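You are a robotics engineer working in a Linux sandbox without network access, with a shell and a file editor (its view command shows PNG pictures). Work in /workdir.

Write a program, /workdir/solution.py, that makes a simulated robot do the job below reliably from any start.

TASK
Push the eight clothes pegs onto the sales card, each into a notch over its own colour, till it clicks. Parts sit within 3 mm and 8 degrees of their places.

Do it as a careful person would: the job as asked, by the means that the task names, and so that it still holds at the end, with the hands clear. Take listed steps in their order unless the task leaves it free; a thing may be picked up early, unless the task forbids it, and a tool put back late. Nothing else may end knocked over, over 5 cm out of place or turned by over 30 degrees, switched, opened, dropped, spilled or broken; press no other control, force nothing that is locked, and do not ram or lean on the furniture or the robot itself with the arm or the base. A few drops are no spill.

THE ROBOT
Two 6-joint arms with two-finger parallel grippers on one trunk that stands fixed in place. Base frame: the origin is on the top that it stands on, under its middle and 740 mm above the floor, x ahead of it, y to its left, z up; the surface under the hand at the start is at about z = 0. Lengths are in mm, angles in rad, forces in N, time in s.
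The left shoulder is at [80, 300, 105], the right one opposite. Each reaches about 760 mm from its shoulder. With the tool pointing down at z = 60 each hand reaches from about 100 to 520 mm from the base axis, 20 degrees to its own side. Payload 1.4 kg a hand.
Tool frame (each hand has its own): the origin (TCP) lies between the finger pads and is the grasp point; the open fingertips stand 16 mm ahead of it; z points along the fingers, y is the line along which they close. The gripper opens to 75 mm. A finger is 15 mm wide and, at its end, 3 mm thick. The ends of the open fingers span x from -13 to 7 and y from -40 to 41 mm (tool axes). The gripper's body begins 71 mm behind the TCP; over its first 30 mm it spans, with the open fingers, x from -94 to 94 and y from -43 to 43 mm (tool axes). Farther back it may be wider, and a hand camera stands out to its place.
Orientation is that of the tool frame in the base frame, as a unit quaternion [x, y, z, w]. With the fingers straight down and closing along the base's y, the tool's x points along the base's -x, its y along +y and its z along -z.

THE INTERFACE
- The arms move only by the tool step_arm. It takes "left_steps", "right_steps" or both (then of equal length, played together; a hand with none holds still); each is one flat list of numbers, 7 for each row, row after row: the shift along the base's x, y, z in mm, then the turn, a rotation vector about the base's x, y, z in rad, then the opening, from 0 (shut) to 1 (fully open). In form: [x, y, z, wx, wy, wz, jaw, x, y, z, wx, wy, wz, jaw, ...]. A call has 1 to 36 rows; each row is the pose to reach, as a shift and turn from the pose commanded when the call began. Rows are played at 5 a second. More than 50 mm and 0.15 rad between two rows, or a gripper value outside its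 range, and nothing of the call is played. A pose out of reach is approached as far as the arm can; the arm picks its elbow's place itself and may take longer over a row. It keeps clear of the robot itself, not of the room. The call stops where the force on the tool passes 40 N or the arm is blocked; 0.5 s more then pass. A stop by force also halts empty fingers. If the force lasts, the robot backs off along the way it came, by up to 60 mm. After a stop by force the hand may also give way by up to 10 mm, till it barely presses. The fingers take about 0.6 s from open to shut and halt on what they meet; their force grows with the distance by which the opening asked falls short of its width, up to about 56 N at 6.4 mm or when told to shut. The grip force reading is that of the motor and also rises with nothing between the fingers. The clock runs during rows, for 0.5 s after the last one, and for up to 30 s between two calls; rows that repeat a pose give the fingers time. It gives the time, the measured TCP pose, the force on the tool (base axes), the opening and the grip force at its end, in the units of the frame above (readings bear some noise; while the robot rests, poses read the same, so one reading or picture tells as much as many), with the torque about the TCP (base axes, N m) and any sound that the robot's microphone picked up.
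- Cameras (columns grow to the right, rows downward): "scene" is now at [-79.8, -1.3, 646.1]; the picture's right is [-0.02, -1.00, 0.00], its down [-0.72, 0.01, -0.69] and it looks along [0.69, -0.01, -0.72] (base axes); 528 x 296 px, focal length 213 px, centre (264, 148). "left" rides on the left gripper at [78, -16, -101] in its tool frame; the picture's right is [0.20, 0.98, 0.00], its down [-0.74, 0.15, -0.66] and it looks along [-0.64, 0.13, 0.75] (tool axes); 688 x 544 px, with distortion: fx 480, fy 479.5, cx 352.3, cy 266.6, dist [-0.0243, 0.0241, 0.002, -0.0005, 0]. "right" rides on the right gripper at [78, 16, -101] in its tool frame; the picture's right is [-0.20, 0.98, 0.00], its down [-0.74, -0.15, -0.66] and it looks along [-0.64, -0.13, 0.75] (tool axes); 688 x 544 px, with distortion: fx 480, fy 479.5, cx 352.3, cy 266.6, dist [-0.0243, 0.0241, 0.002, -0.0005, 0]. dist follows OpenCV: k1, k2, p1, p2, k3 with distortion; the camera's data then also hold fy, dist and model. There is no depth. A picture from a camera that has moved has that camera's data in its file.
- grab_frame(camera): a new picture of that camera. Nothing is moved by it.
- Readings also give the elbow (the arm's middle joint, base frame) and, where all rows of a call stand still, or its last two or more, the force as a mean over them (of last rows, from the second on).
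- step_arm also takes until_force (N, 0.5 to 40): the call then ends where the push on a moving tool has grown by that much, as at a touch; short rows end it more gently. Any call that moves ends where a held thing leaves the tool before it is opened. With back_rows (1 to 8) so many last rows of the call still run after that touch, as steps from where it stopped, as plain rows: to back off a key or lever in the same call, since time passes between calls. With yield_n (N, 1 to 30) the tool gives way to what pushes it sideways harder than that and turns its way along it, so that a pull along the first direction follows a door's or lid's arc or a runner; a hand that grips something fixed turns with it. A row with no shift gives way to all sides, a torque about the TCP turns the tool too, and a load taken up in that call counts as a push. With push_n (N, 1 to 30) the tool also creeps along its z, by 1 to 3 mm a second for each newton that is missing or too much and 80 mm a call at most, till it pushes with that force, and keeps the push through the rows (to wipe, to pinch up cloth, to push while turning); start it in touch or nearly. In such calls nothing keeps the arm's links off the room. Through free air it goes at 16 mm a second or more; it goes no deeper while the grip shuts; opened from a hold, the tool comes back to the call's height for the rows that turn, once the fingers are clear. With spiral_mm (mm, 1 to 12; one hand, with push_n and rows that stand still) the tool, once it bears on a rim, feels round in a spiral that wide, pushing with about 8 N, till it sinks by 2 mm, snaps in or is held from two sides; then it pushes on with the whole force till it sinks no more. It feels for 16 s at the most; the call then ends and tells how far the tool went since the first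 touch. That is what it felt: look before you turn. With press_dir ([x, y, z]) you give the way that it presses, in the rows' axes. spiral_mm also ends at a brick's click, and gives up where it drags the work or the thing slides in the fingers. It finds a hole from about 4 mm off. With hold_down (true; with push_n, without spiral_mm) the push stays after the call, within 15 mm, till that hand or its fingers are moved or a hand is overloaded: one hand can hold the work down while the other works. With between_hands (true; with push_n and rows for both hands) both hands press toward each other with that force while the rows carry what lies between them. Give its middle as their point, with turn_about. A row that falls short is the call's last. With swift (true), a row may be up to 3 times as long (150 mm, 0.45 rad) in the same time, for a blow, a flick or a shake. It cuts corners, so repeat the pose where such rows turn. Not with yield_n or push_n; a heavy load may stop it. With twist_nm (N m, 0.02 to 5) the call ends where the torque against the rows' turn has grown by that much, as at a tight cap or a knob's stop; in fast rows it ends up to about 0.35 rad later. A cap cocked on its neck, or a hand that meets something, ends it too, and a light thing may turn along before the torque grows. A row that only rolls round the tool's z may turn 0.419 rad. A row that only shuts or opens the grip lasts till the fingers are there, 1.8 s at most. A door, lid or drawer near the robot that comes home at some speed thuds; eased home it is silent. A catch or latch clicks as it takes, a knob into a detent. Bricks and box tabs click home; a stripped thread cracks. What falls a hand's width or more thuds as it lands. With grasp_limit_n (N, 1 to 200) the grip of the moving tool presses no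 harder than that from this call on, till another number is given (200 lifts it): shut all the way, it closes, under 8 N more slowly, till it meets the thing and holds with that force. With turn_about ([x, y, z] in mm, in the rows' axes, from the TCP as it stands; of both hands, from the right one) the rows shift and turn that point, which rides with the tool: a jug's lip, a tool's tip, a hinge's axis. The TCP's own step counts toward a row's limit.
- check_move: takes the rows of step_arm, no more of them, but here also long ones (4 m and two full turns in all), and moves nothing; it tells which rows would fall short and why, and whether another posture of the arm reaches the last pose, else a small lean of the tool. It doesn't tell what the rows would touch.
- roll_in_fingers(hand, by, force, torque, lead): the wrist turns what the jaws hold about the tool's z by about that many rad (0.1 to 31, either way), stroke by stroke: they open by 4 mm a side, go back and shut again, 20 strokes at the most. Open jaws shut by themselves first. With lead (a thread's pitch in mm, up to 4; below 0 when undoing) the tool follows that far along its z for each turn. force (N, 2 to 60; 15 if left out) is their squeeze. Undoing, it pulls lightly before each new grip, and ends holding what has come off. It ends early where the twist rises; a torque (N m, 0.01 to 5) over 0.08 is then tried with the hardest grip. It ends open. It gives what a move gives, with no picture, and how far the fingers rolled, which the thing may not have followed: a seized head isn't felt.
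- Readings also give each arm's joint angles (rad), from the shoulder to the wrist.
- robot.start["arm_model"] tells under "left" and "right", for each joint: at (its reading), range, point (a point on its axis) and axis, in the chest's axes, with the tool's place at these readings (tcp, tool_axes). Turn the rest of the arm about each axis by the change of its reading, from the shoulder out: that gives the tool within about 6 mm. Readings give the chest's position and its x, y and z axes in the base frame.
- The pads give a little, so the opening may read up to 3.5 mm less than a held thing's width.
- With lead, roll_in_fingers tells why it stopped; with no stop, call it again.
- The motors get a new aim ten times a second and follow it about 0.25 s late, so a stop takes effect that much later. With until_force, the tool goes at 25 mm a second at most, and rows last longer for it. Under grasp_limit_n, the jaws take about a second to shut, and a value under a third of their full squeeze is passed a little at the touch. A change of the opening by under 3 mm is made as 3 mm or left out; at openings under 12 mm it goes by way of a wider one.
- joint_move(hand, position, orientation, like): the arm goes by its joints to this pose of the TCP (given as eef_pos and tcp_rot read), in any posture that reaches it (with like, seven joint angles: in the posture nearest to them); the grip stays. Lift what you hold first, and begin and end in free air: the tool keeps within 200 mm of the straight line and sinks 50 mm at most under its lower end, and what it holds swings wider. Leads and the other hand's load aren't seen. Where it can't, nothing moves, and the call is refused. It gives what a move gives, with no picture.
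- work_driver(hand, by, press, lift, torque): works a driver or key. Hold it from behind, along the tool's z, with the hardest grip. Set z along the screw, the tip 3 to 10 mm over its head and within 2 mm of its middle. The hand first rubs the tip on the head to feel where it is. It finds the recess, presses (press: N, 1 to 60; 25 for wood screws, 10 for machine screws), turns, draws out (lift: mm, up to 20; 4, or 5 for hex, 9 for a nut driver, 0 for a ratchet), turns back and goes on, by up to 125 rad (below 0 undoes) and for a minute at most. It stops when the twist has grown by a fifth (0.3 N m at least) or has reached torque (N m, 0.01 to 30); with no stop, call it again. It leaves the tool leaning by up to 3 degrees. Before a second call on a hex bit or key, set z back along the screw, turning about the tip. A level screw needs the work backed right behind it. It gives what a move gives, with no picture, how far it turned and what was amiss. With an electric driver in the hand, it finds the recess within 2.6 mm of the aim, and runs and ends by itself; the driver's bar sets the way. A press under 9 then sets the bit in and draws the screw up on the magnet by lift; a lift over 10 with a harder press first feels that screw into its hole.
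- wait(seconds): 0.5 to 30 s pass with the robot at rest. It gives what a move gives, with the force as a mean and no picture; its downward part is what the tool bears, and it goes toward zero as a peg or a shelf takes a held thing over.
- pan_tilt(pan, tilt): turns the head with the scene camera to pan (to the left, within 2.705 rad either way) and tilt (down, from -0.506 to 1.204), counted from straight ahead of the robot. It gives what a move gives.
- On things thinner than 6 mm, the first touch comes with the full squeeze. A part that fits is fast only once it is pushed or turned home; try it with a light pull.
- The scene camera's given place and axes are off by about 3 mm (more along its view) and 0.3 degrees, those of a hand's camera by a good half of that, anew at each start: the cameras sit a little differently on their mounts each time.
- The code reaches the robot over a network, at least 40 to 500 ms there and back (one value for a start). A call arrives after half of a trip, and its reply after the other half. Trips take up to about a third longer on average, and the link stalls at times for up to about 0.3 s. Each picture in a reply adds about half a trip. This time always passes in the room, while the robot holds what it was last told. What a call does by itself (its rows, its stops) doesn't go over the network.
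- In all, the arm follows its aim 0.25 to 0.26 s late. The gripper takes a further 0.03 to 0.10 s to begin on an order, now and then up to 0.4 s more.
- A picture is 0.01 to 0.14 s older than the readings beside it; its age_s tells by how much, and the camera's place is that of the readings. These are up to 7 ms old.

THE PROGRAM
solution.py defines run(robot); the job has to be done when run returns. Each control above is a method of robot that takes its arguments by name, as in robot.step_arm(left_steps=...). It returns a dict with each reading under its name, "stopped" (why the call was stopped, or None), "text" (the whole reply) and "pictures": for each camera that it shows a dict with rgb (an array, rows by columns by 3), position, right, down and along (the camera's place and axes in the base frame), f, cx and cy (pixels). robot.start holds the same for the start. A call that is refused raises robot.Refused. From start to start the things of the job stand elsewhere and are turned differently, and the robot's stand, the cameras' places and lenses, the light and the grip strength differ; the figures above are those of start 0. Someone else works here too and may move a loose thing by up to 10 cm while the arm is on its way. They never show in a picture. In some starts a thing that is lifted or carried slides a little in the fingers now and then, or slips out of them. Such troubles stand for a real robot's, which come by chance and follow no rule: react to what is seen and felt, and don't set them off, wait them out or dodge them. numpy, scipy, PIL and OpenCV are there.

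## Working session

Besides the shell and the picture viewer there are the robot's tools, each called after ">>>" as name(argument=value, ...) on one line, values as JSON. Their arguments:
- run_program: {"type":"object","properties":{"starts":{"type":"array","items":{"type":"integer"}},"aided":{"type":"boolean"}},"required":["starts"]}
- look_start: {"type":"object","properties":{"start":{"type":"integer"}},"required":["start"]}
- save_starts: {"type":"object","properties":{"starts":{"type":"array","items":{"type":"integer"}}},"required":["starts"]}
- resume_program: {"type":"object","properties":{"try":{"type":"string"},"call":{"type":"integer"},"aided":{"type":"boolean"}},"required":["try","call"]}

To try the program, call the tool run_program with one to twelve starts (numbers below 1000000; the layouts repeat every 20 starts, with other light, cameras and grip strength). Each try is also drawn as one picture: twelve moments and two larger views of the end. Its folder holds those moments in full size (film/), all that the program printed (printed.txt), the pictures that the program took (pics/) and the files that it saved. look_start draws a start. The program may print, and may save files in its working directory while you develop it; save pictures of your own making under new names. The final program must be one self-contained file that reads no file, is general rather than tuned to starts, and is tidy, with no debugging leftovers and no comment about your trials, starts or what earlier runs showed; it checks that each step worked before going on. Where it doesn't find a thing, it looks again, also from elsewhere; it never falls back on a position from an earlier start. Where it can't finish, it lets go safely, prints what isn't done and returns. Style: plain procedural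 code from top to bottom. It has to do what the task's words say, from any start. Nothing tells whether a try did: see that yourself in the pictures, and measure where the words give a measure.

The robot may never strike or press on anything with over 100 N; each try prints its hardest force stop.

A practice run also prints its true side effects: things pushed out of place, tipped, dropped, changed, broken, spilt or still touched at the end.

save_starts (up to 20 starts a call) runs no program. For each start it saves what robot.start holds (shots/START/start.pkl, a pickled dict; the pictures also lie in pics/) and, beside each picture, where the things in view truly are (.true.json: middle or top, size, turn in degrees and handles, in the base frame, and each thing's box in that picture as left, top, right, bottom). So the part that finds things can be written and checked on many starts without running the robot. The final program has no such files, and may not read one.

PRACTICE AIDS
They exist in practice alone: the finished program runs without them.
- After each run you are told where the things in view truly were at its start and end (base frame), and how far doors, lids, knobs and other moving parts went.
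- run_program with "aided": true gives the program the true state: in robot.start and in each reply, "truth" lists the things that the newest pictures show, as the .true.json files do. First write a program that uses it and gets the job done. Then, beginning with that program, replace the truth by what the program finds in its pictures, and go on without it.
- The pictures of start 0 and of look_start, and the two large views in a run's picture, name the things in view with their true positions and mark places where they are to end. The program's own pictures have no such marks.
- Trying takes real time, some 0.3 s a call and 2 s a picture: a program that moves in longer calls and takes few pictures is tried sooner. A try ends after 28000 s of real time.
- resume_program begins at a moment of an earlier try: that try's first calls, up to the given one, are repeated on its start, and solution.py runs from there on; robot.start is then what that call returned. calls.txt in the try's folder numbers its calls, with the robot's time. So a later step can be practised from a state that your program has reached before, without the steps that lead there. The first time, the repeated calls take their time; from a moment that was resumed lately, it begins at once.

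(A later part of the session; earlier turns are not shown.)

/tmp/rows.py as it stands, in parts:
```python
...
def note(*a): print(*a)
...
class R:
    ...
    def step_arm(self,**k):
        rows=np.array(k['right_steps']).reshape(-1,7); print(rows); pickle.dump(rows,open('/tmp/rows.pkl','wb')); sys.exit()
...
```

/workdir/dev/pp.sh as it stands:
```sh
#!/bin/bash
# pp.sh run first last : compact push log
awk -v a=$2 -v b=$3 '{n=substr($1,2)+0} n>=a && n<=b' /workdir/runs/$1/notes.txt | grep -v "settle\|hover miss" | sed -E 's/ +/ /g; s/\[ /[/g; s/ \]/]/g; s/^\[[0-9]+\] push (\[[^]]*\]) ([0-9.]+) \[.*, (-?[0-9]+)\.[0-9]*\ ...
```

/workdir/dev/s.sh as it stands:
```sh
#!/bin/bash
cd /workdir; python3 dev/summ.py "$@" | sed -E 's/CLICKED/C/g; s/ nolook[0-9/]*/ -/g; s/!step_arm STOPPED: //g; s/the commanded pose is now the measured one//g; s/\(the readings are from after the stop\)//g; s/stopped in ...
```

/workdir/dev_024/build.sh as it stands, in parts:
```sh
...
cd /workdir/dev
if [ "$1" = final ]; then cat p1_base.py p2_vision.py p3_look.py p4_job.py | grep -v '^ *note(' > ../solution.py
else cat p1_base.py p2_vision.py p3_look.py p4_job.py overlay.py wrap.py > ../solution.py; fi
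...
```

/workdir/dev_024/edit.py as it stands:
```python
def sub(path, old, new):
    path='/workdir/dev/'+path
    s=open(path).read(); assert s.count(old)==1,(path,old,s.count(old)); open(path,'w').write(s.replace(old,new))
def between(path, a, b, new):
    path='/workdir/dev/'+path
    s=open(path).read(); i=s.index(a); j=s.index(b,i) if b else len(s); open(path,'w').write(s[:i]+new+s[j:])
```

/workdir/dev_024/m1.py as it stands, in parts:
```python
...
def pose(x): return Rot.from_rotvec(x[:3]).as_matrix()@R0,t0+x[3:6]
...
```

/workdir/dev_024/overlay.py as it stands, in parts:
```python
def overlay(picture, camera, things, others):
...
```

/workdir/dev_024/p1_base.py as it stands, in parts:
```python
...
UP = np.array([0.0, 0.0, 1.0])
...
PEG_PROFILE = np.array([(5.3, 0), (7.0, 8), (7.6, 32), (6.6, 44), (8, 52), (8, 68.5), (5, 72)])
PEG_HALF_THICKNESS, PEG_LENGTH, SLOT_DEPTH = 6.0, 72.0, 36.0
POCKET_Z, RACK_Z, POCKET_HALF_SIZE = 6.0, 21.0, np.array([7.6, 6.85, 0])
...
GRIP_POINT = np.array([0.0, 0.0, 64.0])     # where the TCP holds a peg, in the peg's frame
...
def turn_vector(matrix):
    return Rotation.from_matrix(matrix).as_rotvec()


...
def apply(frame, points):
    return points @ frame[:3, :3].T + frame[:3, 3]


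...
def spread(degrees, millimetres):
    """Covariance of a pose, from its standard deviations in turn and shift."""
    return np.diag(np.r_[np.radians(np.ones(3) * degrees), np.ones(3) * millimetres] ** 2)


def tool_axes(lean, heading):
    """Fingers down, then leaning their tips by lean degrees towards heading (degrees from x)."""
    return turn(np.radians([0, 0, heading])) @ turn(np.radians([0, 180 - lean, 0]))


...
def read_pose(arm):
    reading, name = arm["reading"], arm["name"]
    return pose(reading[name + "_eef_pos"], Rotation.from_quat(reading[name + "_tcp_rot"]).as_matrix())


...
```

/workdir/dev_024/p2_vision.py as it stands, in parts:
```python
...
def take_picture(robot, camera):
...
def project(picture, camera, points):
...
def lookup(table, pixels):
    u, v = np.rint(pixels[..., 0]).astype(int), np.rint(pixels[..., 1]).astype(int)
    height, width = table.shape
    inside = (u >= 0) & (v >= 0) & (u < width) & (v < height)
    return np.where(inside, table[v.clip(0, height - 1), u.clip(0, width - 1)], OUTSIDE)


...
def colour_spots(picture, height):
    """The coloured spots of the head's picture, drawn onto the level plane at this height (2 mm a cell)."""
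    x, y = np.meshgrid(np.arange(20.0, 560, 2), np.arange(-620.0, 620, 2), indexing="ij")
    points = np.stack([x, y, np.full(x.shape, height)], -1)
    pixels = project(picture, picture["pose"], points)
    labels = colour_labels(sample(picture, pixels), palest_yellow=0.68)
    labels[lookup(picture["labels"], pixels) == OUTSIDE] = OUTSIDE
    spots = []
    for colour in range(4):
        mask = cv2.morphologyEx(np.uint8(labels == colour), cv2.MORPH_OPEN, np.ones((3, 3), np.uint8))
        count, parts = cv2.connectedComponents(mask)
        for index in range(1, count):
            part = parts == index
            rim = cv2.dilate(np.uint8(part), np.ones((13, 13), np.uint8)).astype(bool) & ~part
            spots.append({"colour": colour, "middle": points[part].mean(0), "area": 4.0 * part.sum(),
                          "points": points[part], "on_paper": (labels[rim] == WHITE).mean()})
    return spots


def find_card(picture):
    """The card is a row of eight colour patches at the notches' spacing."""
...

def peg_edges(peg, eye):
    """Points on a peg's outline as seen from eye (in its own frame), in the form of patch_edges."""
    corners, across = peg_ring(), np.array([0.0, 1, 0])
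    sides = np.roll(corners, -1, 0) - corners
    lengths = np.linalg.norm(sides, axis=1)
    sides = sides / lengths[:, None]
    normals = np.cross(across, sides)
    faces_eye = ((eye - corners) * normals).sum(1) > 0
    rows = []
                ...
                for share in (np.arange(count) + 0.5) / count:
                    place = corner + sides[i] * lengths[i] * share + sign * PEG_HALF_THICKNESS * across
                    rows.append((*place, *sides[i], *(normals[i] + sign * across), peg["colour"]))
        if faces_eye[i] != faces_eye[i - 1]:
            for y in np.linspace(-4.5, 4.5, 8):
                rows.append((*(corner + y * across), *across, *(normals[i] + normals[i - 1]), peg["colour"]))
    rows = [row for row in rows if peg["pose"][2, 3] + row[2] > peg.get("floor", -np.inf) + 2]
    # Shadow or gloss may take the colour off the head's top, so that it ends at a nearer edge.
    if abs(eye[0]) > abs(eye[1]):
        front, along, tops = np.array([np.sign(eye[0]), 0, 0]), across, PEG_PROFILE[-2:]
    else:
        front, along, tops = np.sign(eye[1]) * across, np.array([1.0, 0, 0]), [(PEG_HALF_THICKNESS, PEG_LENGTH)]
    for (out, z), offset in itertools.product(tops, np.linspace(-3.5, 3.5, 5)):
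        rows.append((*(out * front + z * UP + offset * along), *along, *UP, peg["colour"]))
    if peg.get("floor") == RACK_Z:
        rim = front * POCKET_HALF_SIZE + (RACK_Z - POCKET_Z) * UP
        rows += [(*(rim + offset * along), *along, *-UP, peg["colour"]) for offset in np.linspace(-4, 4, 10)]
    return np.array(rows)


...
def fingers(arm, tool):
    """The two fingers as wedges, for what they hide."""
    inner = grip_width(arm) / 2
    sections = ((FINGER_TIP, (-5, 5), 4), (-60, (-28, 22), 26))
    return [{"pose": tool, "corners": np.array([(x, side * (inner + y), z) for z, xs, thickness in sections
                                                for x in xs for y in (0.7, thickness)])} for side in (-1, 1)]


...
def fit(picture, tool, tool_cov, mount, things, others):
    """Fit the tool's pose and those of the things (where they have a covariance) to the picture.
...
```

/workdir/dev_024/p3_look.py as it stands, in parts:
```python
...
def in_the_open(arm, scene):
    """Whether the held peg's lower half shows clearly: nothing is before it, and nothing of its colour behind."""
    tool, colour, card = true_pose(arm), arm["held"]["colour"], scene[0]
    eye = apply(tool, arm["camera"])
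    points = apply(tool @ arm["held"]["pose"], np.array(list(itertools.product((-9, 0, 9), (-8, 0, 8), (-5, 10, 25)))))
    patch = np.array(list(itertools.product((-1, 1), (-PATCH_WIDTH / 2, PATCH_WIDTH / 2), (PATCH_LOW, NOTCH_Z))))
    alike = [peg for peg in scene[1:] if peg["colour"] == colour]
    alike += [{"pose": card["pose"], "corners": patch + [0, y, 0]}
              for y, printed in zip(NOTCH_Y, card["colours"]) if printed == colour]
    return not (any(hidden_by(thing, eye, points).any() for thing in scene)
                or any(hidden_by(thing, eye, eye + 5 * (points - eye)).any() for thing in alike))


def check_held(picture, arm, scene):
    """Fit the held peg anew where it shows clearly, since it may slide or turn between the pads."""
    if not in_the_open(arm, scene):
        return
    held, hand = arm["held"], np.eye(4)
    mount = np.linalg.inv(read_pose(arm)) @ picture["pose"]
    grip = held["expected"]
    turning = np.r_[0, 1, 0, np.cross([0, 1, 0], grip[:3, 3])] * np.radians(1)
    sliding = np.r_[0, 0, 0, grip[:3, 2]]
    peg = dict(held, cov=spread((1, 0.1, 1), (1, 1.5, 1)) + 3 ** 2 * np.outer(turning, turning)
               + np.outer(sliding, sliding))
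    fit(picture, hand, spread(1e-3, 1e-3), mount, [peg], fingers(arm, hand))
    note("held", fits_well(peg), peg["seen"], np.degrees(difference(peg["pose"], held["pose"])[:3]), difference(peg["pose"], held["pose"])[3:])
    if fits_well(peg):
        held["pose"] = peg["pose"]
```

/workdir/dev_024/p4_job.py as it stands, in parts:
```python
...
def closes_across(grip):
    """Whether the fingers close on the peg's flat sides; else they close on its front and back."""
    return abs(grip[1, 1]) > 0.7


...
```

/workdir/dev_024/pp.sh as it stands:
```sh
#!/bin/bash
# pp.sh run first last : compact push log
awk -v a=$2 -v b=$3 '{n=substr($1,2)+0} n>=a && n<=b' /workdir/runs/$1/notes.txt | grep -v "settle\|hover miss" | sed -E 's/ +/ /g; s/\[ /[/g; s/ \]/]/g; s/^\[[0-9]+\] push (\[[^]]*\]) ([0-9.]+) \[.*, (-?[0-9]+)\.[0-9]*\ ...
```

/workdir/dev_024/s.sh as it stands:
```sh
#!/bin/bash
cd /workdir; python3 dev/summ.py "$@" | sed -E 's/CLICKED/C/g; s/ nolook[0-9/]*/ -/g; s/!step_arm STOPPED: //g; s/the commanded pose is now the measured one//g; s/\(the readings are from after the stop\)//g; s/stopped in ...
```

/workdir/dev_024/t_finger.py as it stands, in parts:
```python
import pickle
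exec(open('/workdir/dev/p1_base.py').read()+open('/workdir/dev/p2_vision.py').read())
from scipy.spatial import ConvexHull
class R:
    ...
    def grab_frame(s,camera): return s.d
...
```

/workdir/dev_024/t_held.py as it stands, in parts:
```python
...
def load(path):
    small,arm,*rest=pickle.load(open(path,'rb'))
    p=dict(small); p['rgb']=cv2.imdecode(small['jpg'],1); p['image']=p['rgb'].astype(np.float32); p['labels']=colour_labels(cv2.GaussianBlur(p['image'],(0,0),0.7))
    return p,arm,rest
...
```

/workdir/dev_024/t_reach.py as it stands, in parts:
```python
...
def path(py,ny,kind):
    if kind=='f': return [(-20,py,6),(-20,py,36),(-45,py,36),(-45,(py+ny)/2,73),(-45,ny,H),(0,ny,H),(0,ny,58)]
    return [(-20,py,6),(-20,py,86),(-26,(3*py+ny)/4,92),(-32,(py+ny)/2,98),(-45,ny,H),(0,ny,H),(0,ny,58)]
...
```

```bash
cd /workdir; W=330 dev/s.sh runs/030_start329009; python3 - <<'EOF'
import cv2, glob, numpy as np
r='/workdir/runs/029_start329009/pics/'
ims=[]
for n in (325,328,330,335,338,340,343,370,398,402,463,506):
    im=np.ascontiguousarray(cv2.resize(cv2.imread(r+f'{n}_right.png')[::-1,::-1],(400,316),interpolation=cv2.INTER_AREA))
    cv2.putText(im,str(n),(5,25),0,0.8,(0,255,255),2); ims.append(im)
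cv2.imwrite('/tmp/g.png',np.vstack([np.hstack(ims[i:i+4]) for i in range(0,12,4)]))
EOF
```

```text
## runs/030_start329009
[14] 0r B10  x=1 C n12 L11.4/9.99 (0.1,94.,62.5) s39/41
[49] 7r A30  x=1 C n18 L24.1/23.06 (2.5,-94.1,59.7) s34/39
[93] 1r B14  x=1 C n13 L13.6/14.31 (0.3,68.2,60.6) s36/38
[129] 6r B10 clamp - -  x=1 C n15 L20.4/20.01 (0.5,-68.1,62.5) s35/37
[174] 2l B18 -  x=1 C n14 L22.5/21.5 (1.1,39.1,61.9) s32/34
[212] 5r A26  x=1 C n17 L21.1/23.38 (1.2,-40.8,63.1) s33/48
[260] 3r A14  x=1 C n14 L12.0/12.05 (0.9,13.5,61.3) s38/51
[296] 4l B22 -  x=1 C n17 L24.7/25.48 (0.7,-15.9,59.3) - s26/27
```

View /tmp/g.png

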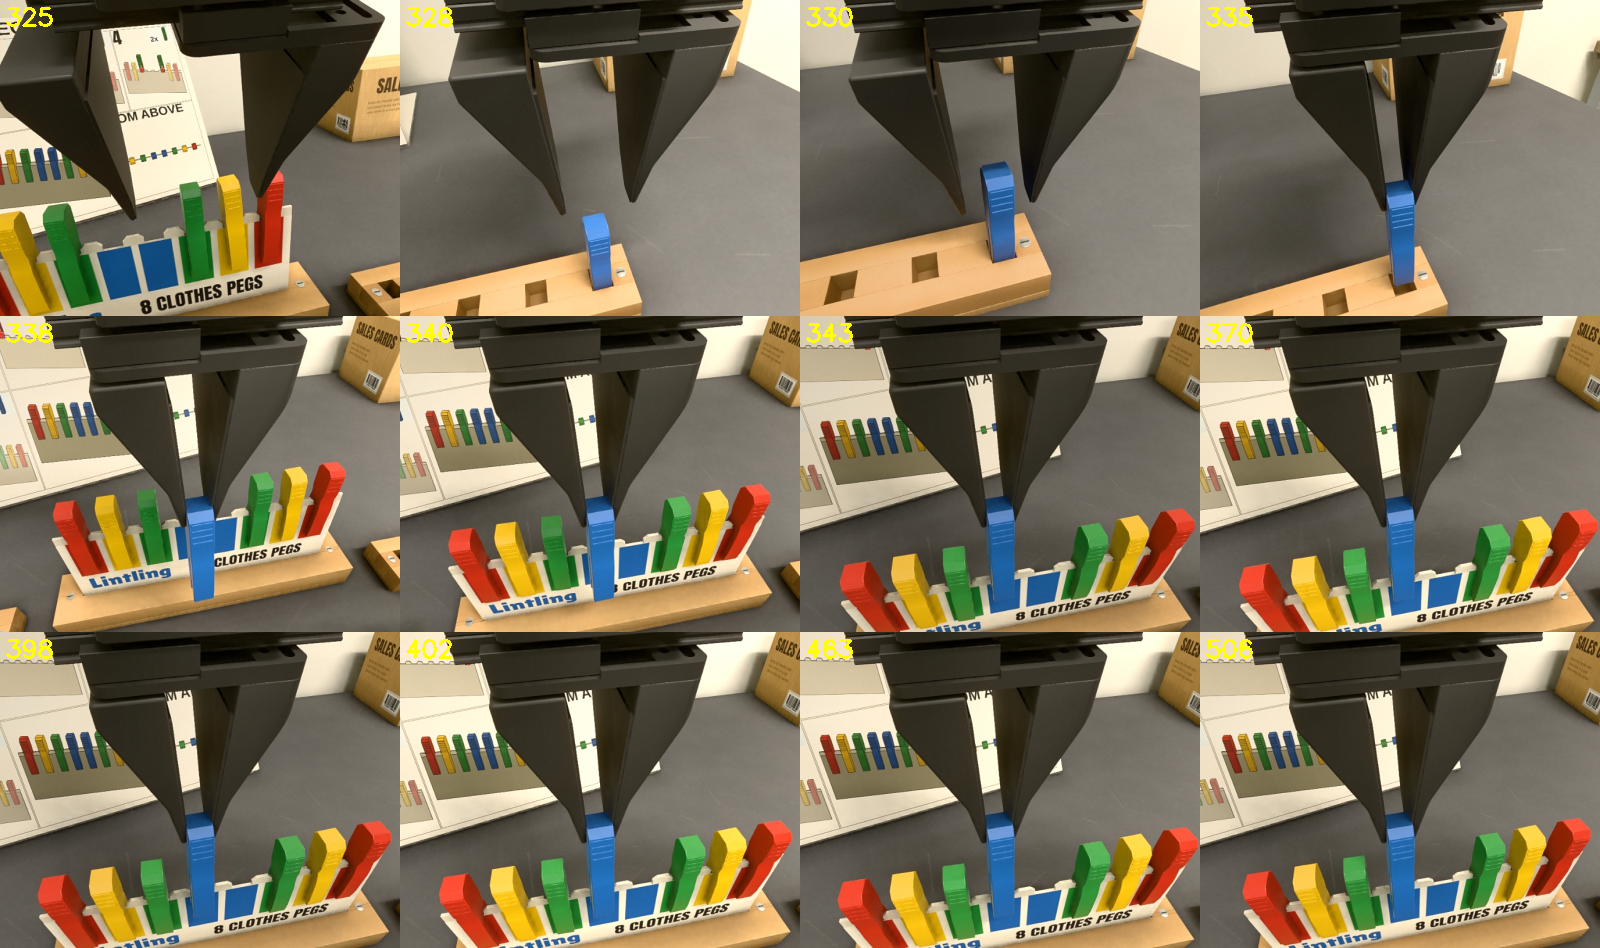

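```bash
cd /workdir; dev/pp.sh 030_start329009 259 272; python3 - <<'EOF'
import cv2, glob, numpy as np
r='/workdir/runs/029_start329009/pics/'
def crop(im,t):
    im=np.ascontiguousarray(im[200:544,190:520]); cv2.putText(im,t,(5,25),0,0.7,(0,255,255),2); return im
a=[crop(cv2.imread(r+f'{n}_right.png')[::-1,::-1],str(n)) for n in (328,330,335,338)]
ov=[f for f in sorted(glob.glob('/workdir/runs/030_start329009/ov_*.jpg')) if 260<int(f[-7:-4])<280]; print([f[-7:-4] for f in ov])
b=[crop(cv2.imread(f),f[-7:-4]) for f in ov[:4]]
s=[cv2.resize(cv2.imread(r+f'{n}_scene.png')[110:260,230:450],None,fx=2,fy=2,interpolation=cv2.INTER_CUBIC) for n in ('008','150','154')]
cv2.imwrite('/tmp/g.png',np.vstack([np.hstack(a),np.hstack(b),np.hstack(s)]))
EOF
```

```text
[260] look right True [(230, 232)] [0.1 -0.2 -0.2] [0.8 -0.4 -0.3] 
[260] seated (33, 48) [0.4 0. -0.5] [0. -0.8 -1.1]
[260] ===== 3 right [198.3 -419. 6.] A 14.0
[263] look right True [(63, 77)] [0.4 0.4 0.1] [-0.6 0.9 0.7] 
[265] look right True [(48, 87)] [0. -0.1 0.2] [-0.4 -0.2 0.1] 
[268] gripped 11.4 [0. 0. 0. -0.2 -0. -0.7]
[270] held True (54, 70) [-0.3 1.4 0.2] [1.8 0.7 -0.7]
[272] look right True [(182, 185)] [-0.2 -0.3 -0.4] [0.7 -0.4 0.3] held centre [-43.4 11.4 146.7] 
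['263', '265', '272', '274', '277']
```

View /tmp/g.png

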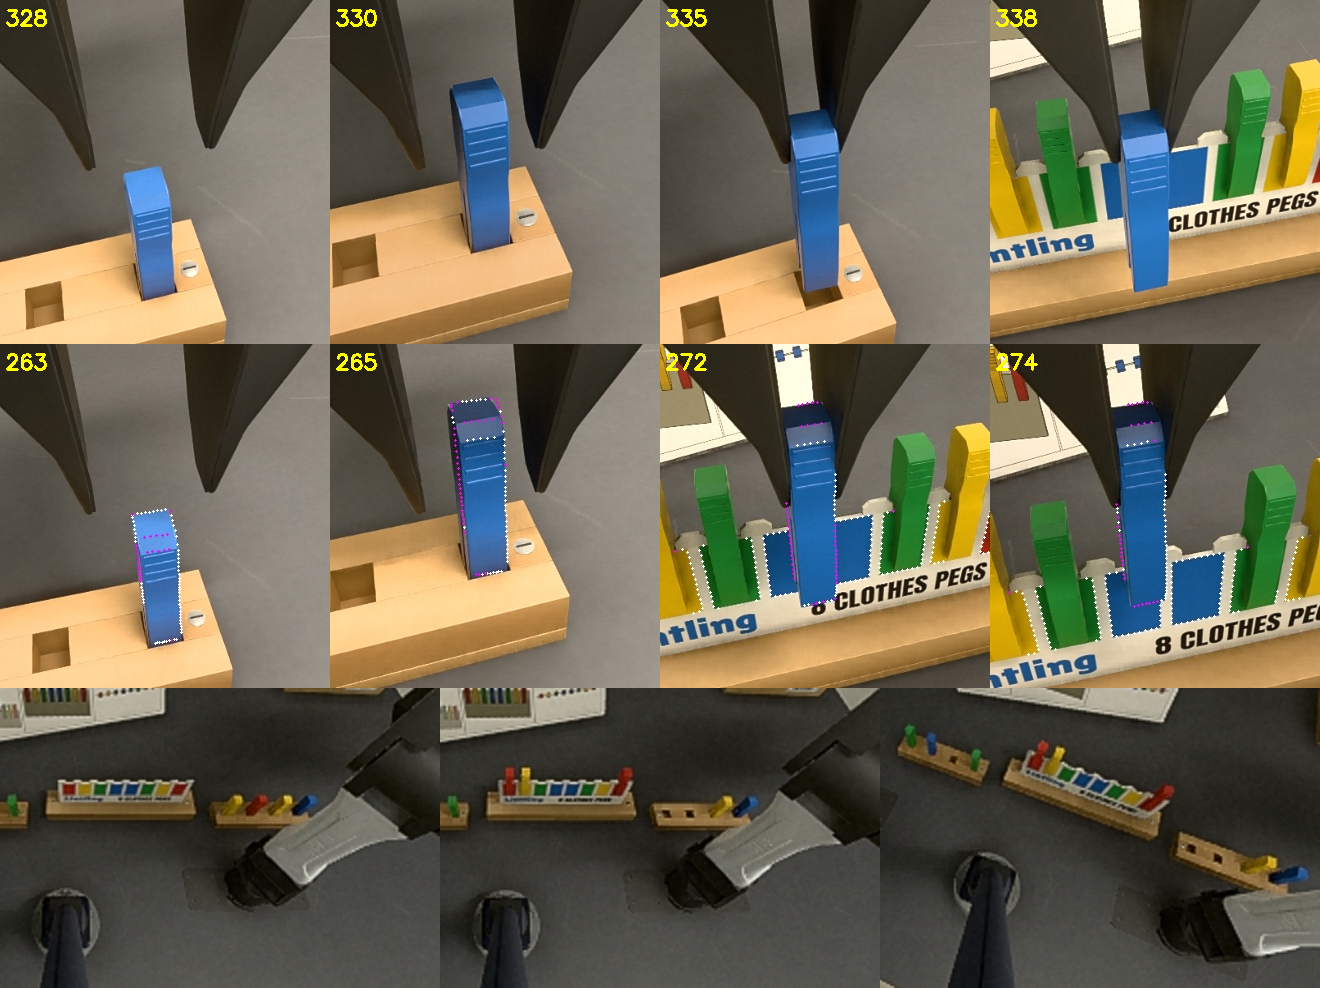

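```bash
cd /workdir; python3 - <<'EOF'
import json,glob,numpy as np
np.set_printoptions(precision=1,suppress=True)
def show(f):
    d=json.load(open(f)); print(f.split('/')[-3][:3],f.split('/')[-1],np.array(d['position']),np.round(np.array(d['along'])*100,1))
for n in (328,330,335,338): show(f'runs/029_start329009/pics/{n}_right.json')
fs=sorted(glob.glob('runs/030_start329009/pics/*right.json'))
for f in fs:
    d=json.load(open(f))
    if d['position'][1]<-380 and int(f[-14:-11])>280: show(f)
EOF
sed -n 286,298p runs/029_start329009/calls.txt | tr '\n' ';'; echo; grep -E "^\[(26[0-9]|270)\]" runs/030_start329009/notes.txt | grep settle; sed -n 1,40p dev/t_held.py
```

```text
029 328_right.json [  93.3 -402.8  191.9] [ 78.3 -15.1 -60.3]
029 330_right.json [  96.4 -397.4  151.7] [ 78.7 -18.1 -58.9]
029 335_right.json [  94.5 -389.7  181.8] [ 78.9 -24.2 -56.4]
029 338_right.json [ 74.2 -70.1 269.4] [ 72.3 -10.8 -68.3]
030 301_right.json [  85.5 -402.2  187.8] [ 81.7 -13.8 -56. ]
030 303_right.json [  85.3 -395.5  142. ] [ 82.4 -18.8 -53.5]
030 308_right.json [  90.5 -388.6  183.5] [ 80.  -25.  -54.6]
286 428.1 s grab_frame;287 433.3 s step_arm;288 434.4 s step_arm;289 434.5 s grab_frame;290 436.2 s step_arm;291 436.4 s grab_frame;292 437.5 s step_arm;293 438.6 s step_arm;294 440.2 s step_arm;295 442.0 s step_arm;296 442.1 s grab_frame;297 446.7 s step_arm;298 447.0 s grab_frame;
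[266] settle [-0.2 -0.  -0.6] [ 0.9 -1.4  1.4]
[267] settle [-0.1 -0.  -0.1] [0.2 0.1 0.7]
import pickle,sys
def note(*a):pass
exec(''.join(open(f'/workdir/dev/{n}.py').read() for n in ('p1_base','p2_vision','p3_look','p4_job','overlay')))
np.set_printoptions(precision=1,suppress=True,linewidth=200)
def load(path):
    small,arm,*rest=pickle.load(open(path,'rb'))
    p=dict(small); p['rgb']=cv2.imdecode(small['jpg'],1); p['image']=p['rgb'].astype(np.float32); p['labels']=colour_labels(cv2.GaussianBlur(p['image'],(0,0),0.7))
    return p,arm,rest
if __name__=='__main__':
  for n in sys.argv[2:]:
    p,arm,rest=load(f'{sys.argv[1]}/in_{int(n):03d}_held.pkl')
    mount=np.linalg.inv(read_pose(arm))@p['pose']
    a=overlay(p,mount,[arm['held']],fingers(arm,np.eye(4))); old=arm['held']['pose']
    print(check_held(p,arm),arm['held']['seen'],difference(arm['held']['pose'],old)*np.r_[[57.3]*3,1,1,1])
    w=true_pose(arm)@arm['held']['pose']; c=apply(w,np.array([0,0,36.]))
    print('est centre',c,'axis',np.degrees(w[:3,2][:2]))
    if rest[-1]: print(min(((np.linalg.norm(np.array(t['centre'])-c),t['centre'],t['tilt']) for t in rest[-1] if t['name']=='clothes peg')))
    b=overlay(p,mount,[arm['held']],fingers(arm,np.eye(4)))
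    cv2.imwrite(f'{sys.argv[1]}/ov_{int(n):03d}.jpg',np.hstack([a[:,170:514],b[:,170:514]])[...,::-1])
```

```bash
cd /workdir; cat > solution.py <<'EOF'
def run(robot):
    def show(r):
        print(r["time_s"], r["right_grip_width"], r["right_eef_pos"], r["right_tcp_rot"], [(t["centre"], t["tilt"], t["yaw"], t["foot_top_z"]) for t in r.get("truth", []) if t["name"] == "clothes peg" and t["centre"][1] < -390])
    show(robot.grab_frame(camera="right"))
    for k in range(2):
        robot.step_arm(right_steps=[v for i in range(1, 7) for v in (0, 0, 40 * i / 6, 0, 0, 0, 0)])
        show(robot.grab_frame(camera="right"))
EOF
```

```text
(no output)
```

>>> resume_program(try="029_start329009", call=294, aided=true)

```text
start 329009: the program crashed; ended at 440 s after 1 calls; force stops 0; side effects: blue peg is still touched; picture: runs/031_start329009/film.png
truly, at the start (base frame, mm): clothes peg middle [190.0, 134.0, 42.0], turned -90.0 degrees; clothes peg middle [190.0, -292.0, 42.0], turned -90.0 degrees; clothes peg middle [190.0, 218.0, 42.0], turned -90.0 degrees; clothes peg middle [190.0, 176.0, 42.0], turned -90.0 degrees; clothes peg middle [190.0, 92.0, 42.0], turned -90.0 degrees; clothes peg middle [190.0, -376.0, 42.0], turned -90.0 degrees; clothes peg middle [190.0, -334.0, 42.0], turned -90.0 degrees; leaflet middle [492.0, 7.0, 133.0], turned -78.0 degrees; sales card carton middle [580.0, -620.0, 70.0], turned -93.0 degrees; sales card middle [210.0, -100.0, 55.0], turned -90.0 degrees
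truly, at the end (base frame, mm): clothes peg middle [212.0, -195.0, 97.0], turned -90.0 degrees; clothes peg middle [212.0, -32.0, 97.0], turned -91.0 degrees; clothes peg middle [212.0, -59.0, 97.0], turned -91.0 degrees; clothes peg middle [190.0, -418.0, 42.0], turned -95.0 degrees; clothes peg middle [190.0, 176.0, 42.0], turned -90.0 degrees; clothes peg middle [212.0, -142.0, 97.0], turned -90.0 degrees; clothes peg middle [212.0, -169.0, 97.0], turned -90.0 degrees; clothes peg middle [212.0, -6.0, 97.0], turned -90.0 degrees; sales card middle [211.0, -100.0, 55.0], turned -90.0 degrees; sales card carton middle [580.0, -620.0, 70.0], turned -93.0 degrees
Traceback (most recent call last):
  File "solution.py", line 4, in run
    show(robot.grab_frame(camera="right"))
    ~~~~^^^^^^^^^^^^^^^^^^^^^^^^^^^^^^^^^^
  File "solution.py", line 3, in show
    print(r["time_s"], r["right_grip_width"], r["right_eef_pos"], r["right_tcp_rot"], [(t["centre"], t["tilt"], t["yaw"], t["foot_top_z"]) for t in r.get("truth", []) if t["name"] == "clothes peg" and t["centre"][1] < -390])
          ~^^^^^^^^^^
KeyError: 'time_s'
```

>>> resume_program(try="029_start329009", call=296, aided=true)

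```text
start 329009: the program crashed; ended at 442 s after 1 calls; force stops 0; side effects: blue peg is still touched; picture: runs/032_start329009/film.png
truly, at the start (base frame, mm): clothes peg middle [190.0, 134.0, 42.0], turned -90.0 degrees; clothes peg middle [190.0, -292.0, 42.0], turned -90.0 degrees; clothes peg middle [190.0, 218.0, 42.0], turned -90.0 degrees; clothes peg middle [190.0, 176.0, 42.0], turned -90.0 degrees; clothes peg middle [190.0, 92.0, 42.0], turned -90.0 degrees; clothes peg middle [190.0, -376.0, 42.0], turned -90.0 degrees; clothes peg middle [190.0, -334.0, 42.0], turned -90.0 degrees; leaflet middle [492.0, 7.0, 133.0], turned -78.0 degrees; sales card carton middle [580.0, -620.0, 70.0], turned -93.0 degrees; sales card middle [210.0, -100.0, 55.0], turned -90.0 degrees
truly, at the end (base frame, mm): clothes peg middle [212.0, -195.0, 97.0], turned -90.0 degrees; clothes peg middle [212.0, -32.0, 97.0], turned -91.0 degrees; clothes peg middle [212.0, -59.0, 97.0], turned -91.0 degrees; clothes peg middle [190.0, -418.0, 80.0], turned -95.0 degrees; clothes peg middle [190.0, 176.0, 42.0], turned -90.0 degrees; clothes peg middle [212.0, -142.0, 97.0], turned -90.0 degrees; clothes peg middle [212.0, -169.0, 97.0], turned -90.0 degrees; clothes peg middle [212.0, -6.0, 97.0], turned -90.0 degrees; sales card middle [211.0, -100.0, 55.0], turned -90.0 degrees; sales card carton middle [580.0, -620.0, 70.0], turned -93.0 degrees
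Traceback (most recent call last):
  File "solution.py", line 4, in run
    show(robot.grab_frame(camera="right"))
    ~~~~^^^^^^^^^^^^^^^^^^^^^^^^^^^^^^^^^^
  File "solution.py", line 3, in show
    print(r["time_s"], r["right_grip_width"], r["right_eef_pos"], r["right_tcp_rot"], [(t["centre"], t["tilt"], t["yaw"], t["foot_top_z"]) for t in r.get("truth", []) if t["name"] == "clothes peg" and t["centre"][1] < -390])
          ~^^^^^^^^^^
KeyError: 'time_s'
```

```bash
cd /workdir; cp dev/final_028.py.txt solution.py
```

```text
(no output)
```

```bash
cd /workdir; ls runs/031_start329009/pics runs/032_start329009/pics | tail -22 | tr '\n' ' '; python3 - <<'EOF'
import cv2, glob, numpy as np, json
def crop(f,t):
    im=np.ascontiguousarray(cv2.imread(f)[::-1,::-1][200:544,190:520]); cv2.putText(im,t,(5,25),0,0.7,(0,255,255),2)
    print(t,json.load(open(f[:-3]+'json'))['position'],json.load(open(f[:-3]+'json'))['along']); return im
a=[crop('/workdir/runs/029_start329009/pics/330_right.png','orig330'),crop(sorted(glob.glob('/workdir/runs/031_start329009/pics/*right.png'))[-1],'replay grip'),
crop('/workdir/runs/029_start329009/pics/335_right.png','orig335'),crop(sorted(glob.glob('/workdir/runs/032_start329009/pics/*right.png'))[-1],'replay lift'),crop('/workdir/runs/030_start329009/pics/308_right.png','good lift')]
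cv2.imwrite('/tmp/g.png',np.hstack(a))
EOF
```

```text
runs/031_start329009/pics: 337_right.json 337_right.png  runs/032_start329009/pics: 339_right.json 339_right.png 340_right.json 340_right.png orig330 [96.4, -397.4, 151.7] [0.7874, -0.1807, -0.5894]
replay grip [94.4, -390.3, 144.1] [0.7887, -0.2385, -0.5667]
orig335 [94.5, -389.7, 181.8] [0.789, -0.2423, -0.5645]
replay lift [94.6, -389.8, 181.8] [0.789, -0.2424, -0.5646]
good lift [90.5, -388.6, 183.5] [0.8, -0.2496, -0.5456]
```

View /tmp/g.png

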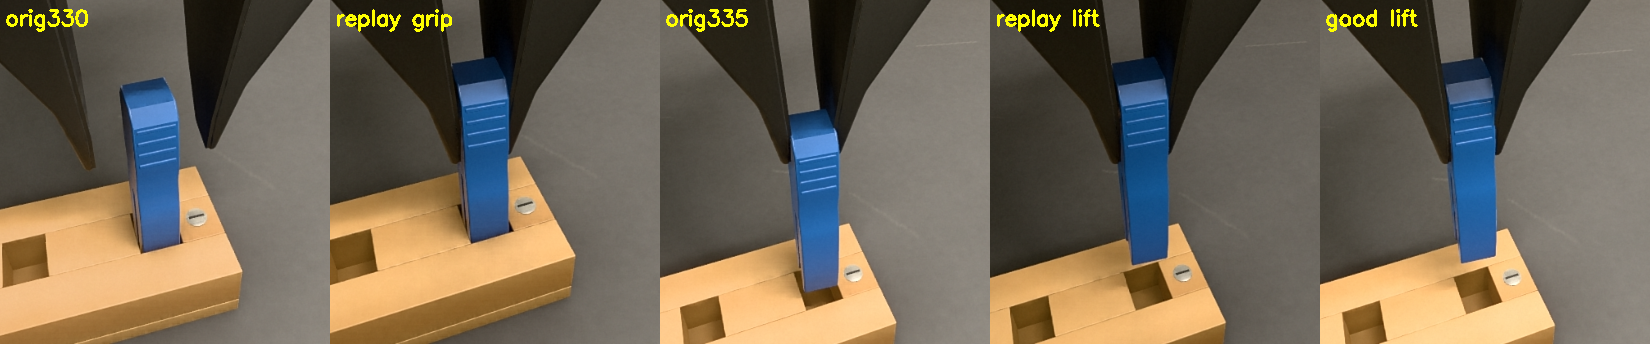

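```bash
cd /workdir; grep -h "grab_frame STOPPED\|pan_tilt STOPPED" runs/0[12]*/notes.txt | cut -c1-160 | sed -E 's/^\[[0-9]+\] //' | sort | uniq -c | head -5; cat > /tmp/sc.py <<'EOF'
import json,sys,glob
sys.argv=sys.argv[:1]
exec(open('/workdir/dev/t_held.py').read().split("if __name__")[0])
def pic(f):
    d=json.load(open(f[:-3]+'json')); d['rgb']=cv2.imread(f)[...,::-1]
    class R:
        def grab_frame(s,camera): return {'pictures':{camera:d}}
    return take_picture(R(),'x')
if __name__=='__main__':
  card=None
  for n in ('008','010','012','014','016','150','152'):
    p=pic(f'/workdir/runs/029_start329009/pics/{n}_scene.png'); card=card or find_card(p)
    print(n,[(s['middle'][:2].round().tolist(),s['area'],round(s['on_paper'],2)) for s in colour_spots(p,(RACK_Z+POCKET_Z+PEG_LENGTH)/2+4) if s['colour']==1 and s['middle'][1]<-250 and s['middle'][0]<300])
  ims=[]
  for n in (170,177,198,212,226,245):
    im=np.ascontiguousarray(cv2.resize(cv2.imread(f'/workdir/runs/029_start329009/pics/{n}_right.png')[::-1,::-1][130:544,170:560],(270,287),interpolation=cv2.INTER_AREA)); cv2.putText(im,str(n),(5,25),0,0.7,(0,255,255),2); ims.append(im)
  cv2.imwrite('/tmp/g.png',np.hstack(ims))
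EOF
python3 /tmp/sc.py
```

```text
008 [([197.0, -288.0], np.float64(372.0), np.float64(0.0)), ([201.0, -381.0], np.float64(152.0), np.float64(0.0))]
010 [([201.0, -289.0], np.float64(508.0), np.float64(0.0)), ([204.0, -383.0], np.float64(176.0), np.float64(0.0))]
012 [([182.0, -275.0], np.float64(68.0), np.float64(0.0)), ([201.0, -290.0], np.float64(472.0), np.float64(0.0)), ([200.0, -381.0], np.float64(156.0), np.float64(0.0))]
014 [([205.0, -382.0], np.float64(216.0), np.float64(0.0)), ([206.0, -297.0], np.float64(260.0), np.float64(0.0))]
016 [([204.0, -384.0], np.float64(192.0), np.float64(0.0)), ([204.0, -295.0], np.float64(296.0), np.float64(0.0))]
150 [([188.0, -365.0], np.float64(84.0), np.float64(0.0)), ([201.0, -381.0], np.float64(200.0), np.float64(0.0))]
152 [([186.0, -361.0], np.float64(72.0), np.float64(0.0)), ([203.0, -382.0], np.float64(220.0), np.float64(0.0))]
```

View /tmp/g.png

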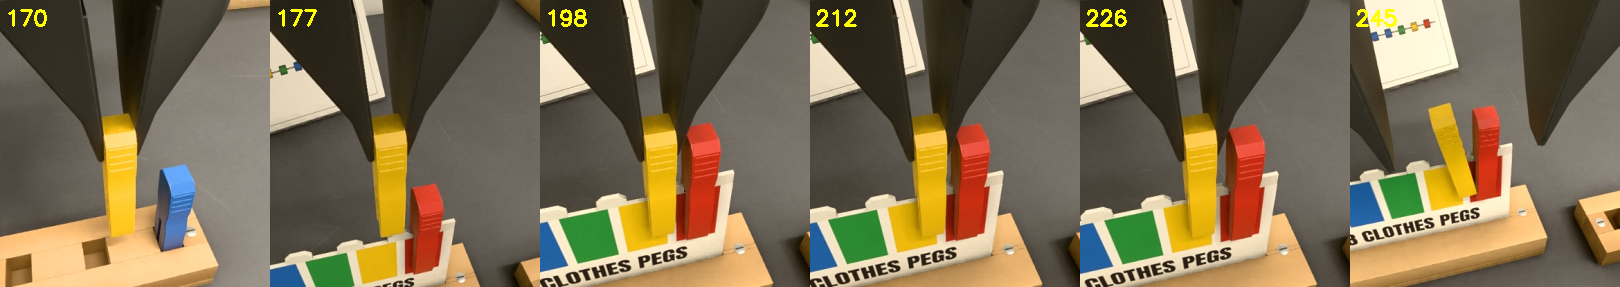

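```bash
cd /workdir; cat > /tmp/sl.py <<'EOF'
__name__='x'
exec(open('/tmp/sc.py').read())
p0,arm,rest=load('/workdir/runs/030_start329009/in_270_held.pkl')
mount=np.linalg.inv(read_pose(arm))@p0['pose']; hand=np.eye(4)
def free_fit(p,colour,start,cov):
    peg={'colour':colour,'pose':start,'cov':cov}
    fit(p,hand,spread(1e-3,1e-3),mount,[peg],fingers(arm,hand)); return peg
base=np.linalg.inv(pose(GRIP_POINT,tool_axes(11,0)))
ims=[]
for f,c in [(sorted(glob.glob('/workdir/runs/032_start329009/pics/*right.png'))[-1],3)]+[(f'/workdir/runs/029_start329009/pics/{n}_right.png',c) for n,c in ((335,3),(338,3),(170,1),(173,1),(177,1))]:
    p=pic(f); res=[]
    for s in (0,6,12,18,24):
        g=free_fit(p,c,base@pose([0,0,-s]),spread((2,4,3),(4,2,4)))
        d=np.linalg.inv(base)@g['pose']; res.append((g['seen'],s,np.degrees(turn_vector(d[:3,:3])),d[:3,3],apply(d,np.array([0,0,64.]))-[0,0,64],g))
    print(f[-13:],[r[0] for r in res]); b=max(res,key=lambda r:r[0][0]); print('   turn',b[2],'foot',b[3],'head',b[4])
    ims.append(overlay(p,mount,[b[5]],fingers(arm,hand))[220:520,250:450])
cv2.imwrite('/tmp/g.png',np.hstack(ims)[...,::-1])
EOF
python3 /tmp/sl.py
```

```text
340_right.png [(56, 69), (54, 65), (52, 63), (55, 66), (55, 69)]
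   turn [-0.8 -1.6  0.9] foot [-3.3 -0.1 -2.3] head [-5.1  0.7 -2.3]
335_right.png [(55, 68), (61, 69), (58, 67), (71, 79), (67, 78)]
   turn [-0.1  1.6 -3.9] foot [  0.9  -2.  -20.1] head [  2.7  -2.  -20.1]
338_right.png [(40, 54), (45, 56), (45, 53), (62, 67), (62, 67)]
   turn [ 0.6  6.2 -5.1] foot [ -4.1  -1.  -20. ] head [  2.7  -2.  -20.4]
170_right.png [(46, 59), (54, 70), (57, 83), (72, 76), (71, 76)]
   turn [ 0.4 -2.2 -4.5] foot [  4.4  -1.2 -20.8] head [  1.9  -1.5 -20.9]
173_right.png [(41, 49), (49, 58), (56, 58), (54, 57), (51, 53)]
   turn [0.9 0.3 0.3] foot [ -1.4   0.7 -10.6] head [ -1.1  -0.3 -10.6]
177_right.png [(55, 63), (63, 71), (71, 72), (70, 71), (67, 68)]
   turn [0.6 0.2 0.8] foot [ -1.6   0.6 -10.4] head [ -1.4  -0.1 -10.4]
```

View /tmp/g.png

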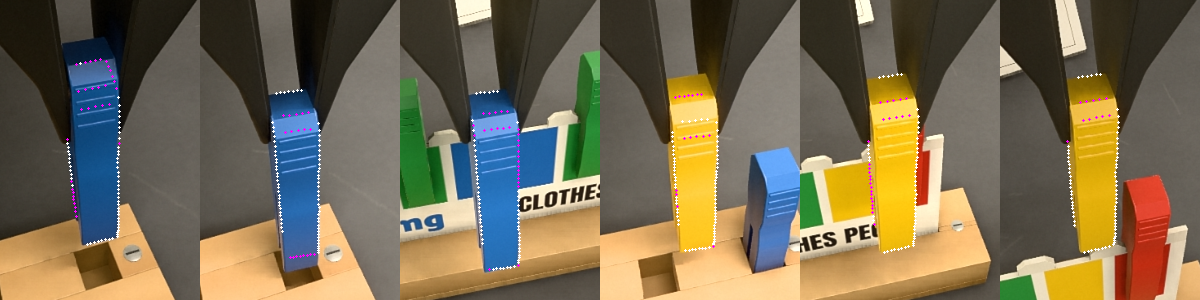

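```bash
cd /workdir/dev; cat > /tmp/e2.py <<'EOF'
import sys; sys.path.insert(0,'/workdir/dev')
from edit import *
# vision: which face of a peg is turned to the eye
sub('p2_vision.py','''def peg_edges(peg, eye):''','''def facing(eye):
    """The level directions out of, and along, the face of a peg that is turned to eye (in the peg's frame)."""
    axis = int(abs(eye[1]) > abs(eye[0]))
    return np.eye(3)[axis] * np.sign(eye[axis]), np.eye(3)[1 - axis]


def peg_edges(peg, eye):''')
between('p2_vision.py','''    if abs(eye[0]) > abs(eye[1]):
        front, along, tops''','''    for (out, z), offset in''','''    front, along = facing(eye)
    tops = PEG_PROFILE[-2:] if front[0] else [(PEG_HALF_THICKNESS, PEG_LENGTH)]
''')
sub('p3_look.py','(-5, 10, 25)','(-20, 0, 25)')
sub('p3_look.py','''def check_held(picture, arm, scene):''','''def slide_of(picture, mount, held):
    """How far the held peg's colour runs on below where its foot is thought to be."""
    front, along = facing(apply(np.linalg.inv(held["pose"]), mount[:3, 3]))
    foot = front * [PEG_PROFILE[0, 0], PEG_HALF_THICKNESS, 0] + np.outer((-3.5, -2.5, 2.5, 3.5), along)
    depths = np.arange(0, 26, 0.5)
    pixels = project(picture, mount, apply(held["pose"], foot - depths[:, None, None] * UP))
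    return depths[np.argmin((lookup(picture["labels"], pixels) == held["colour"]).sum(1) > 1)]


def check_held(picture, arm, scene):''')
sub('p3_look.py','''    grip = held["expected"]
''','''    slide = slide_of(picture, mount, held)
    note("* slid", slide) if slide > 6 else 0
    if slide > 6:
        held["pose"] = held["expected"] = held["pose"] @ pose(-slide * UP)
        held["slid"] += slide
    grip = held["expected"]
''')
EOF
python3 /tmp/e2.py; cat > t_slide.py <<'EOF'
import glob,sys,collections
runs=sys.argv[1:]
__name__='x'
exec(open('/tmp/sc.py').read())
hist=collections.Counter(); n=0
for f in sorted(sum((glob.glob(f'/workdir/runs/{r}_*/in_*_held.pkl') for r in runs),[])):
    p,arm,rest=load(f); n+=1
    if not isinstance(rest[0],list) or not in_the_open(arm,rest[0]): continue
    mount=np.linalg.inv(read_pose(arm))@p['pose']; h=arm['held']
    s=slide_of(p,mount,h); s2=slide_of(p,mount,dict(h,pose=h['pose']@pose(14*UP)))
    hist[int(s)]+=1
    if s>4 or abs(s2-14)>5: print(f[14:],h['colour'],'A' if closes_across(np.linalg.inv(h['pose'])) else 'B',s,s2)
print(n,sorted(hist.items()))
p0,arm,rest=load('/workdir/runs/030_start329009/in_270_held.pkl')
mount=np.linalg.inv(read_pose(arm))@p0['pose']; base=np.linalg.inv(pose(GRIP_POINT,tool_axes(11,0)))
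print([slide_of(pic(f'/workdir/runs/029_start329009/pics/{n}_right.png'),mount,{'pose':base,'colour':c}) for n,c in ((335,3),(338,3),(170,1),(173,1),(177,1))])
EOF
cp /tmp/sc.py t_sc.py; sed -i 's#/tmp/sc.py#/workdir/dev/t_sc.py#' t_slide.py; python3 t_slide.py 023 024 030
```

```text
023_start65/in_061_held.pkl 0 A 15.5 0.0
024_start90/in_271_held.pkl 3 B 0.0 8.5
843 [(0, 254), (1, 41), (2, 15), (3, 2), (4, 1), (15, 1)]
[np.float64(20.5), np.float64(0.0), np.float64(13.5), np.float64(13.5), np.float64(14.0)]
```

```bash
cd /workdir; python3 - <<'EOF'
__name__='x'
exec(open('/workdir/dev/t_sc.py').read())
ims=[]
fs=sorted(glob.glob('/workdir/runs/023_start65/in_0[1-7]*_held.pkl'))
for f in [fs[0]]+[f for f in fs if '061' in f or '063' in f]+['/workdir/runs/024_start90/in_271_held.pkl']:
    p,arm,rest=load(f); mount=np.linalg.inv(read_pose(arm))@p['pose']
    im=np.ascontiguousarray(overlay(p,mount,[arm['held']],fingers(arm,np.eye(4)))[220:540,220:470]); cv2.putText(im,f[-20:-9],(5,25),0,0.6,(255,255,0),2); ims.append(im)
cv2.imwrite('/tmp/g.png',np.hstack(ims)[...,::-1])
EOF
dev/pp.sh 023_start65 57 90 | cut -c1-330
```

```text
[59] gripped 11.3 [0. 0. 0. -1.3 -0.4 -0.8]
[61] held True (53, 58) [-1.7 3.6 -0.8] [4.6 1.3 -1.5]
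[63] look right True [(194, 192)] [0.1 0.1 0.1] [-0. -0.1 -0.5] held centre [-44.1 -93.6 147.9] 
[65] look right True [(146, 143)] [0.1 -0.1 0.3] [-1.2 1.1 0.3] held centre [-22.1 -94.1 145.9] 
[68] look right True [(52, 51)] [-0. 0. 0.1] [0.2 0.2 0.2] held centre [1.2 -94.4 145.8] 
[68] enter 1
[2.7 -93.9 104.1]0.5 [2.7 -93.5 98.3]1.0 [4.2 -93.2 91.8]1.2 [4.5 -93.8 88.7]2.9 [4.5 -94. 88.5]5.8 [4. -94. 87.5]8.4 [4.1 -94.4 86.3]10.9 [3.7 -94.4 85.1]13.3 [4.1 -94. 83.]15.4 [4.1 -94.5 82.]18.0 [3.2 -94.2 80.5]20.3 [1.8 -95.8 77.4]22.0 [2.1 -96.1 72.7]23.0 [2.5 -96.3 67.1]23.6 
[83] step_arm STOPPED: None ['heard: snap']
[2.7 -97.4 56.5]22.0 
[84] unload clicked [7.6 -94.6 60.9] [1.0, 0.4, -1.0] [89.6]
[88] look right True [(203, 201)] [-0. -0.2 -0.3] [0.7 -0.3 -0.7] 
[88] seated (39, 39) [-0. 0.4 -1.] [0.1 -0.3 -0.3]
[88] ===== 1 right [296.2 -277.5 6.] B 26.0
```

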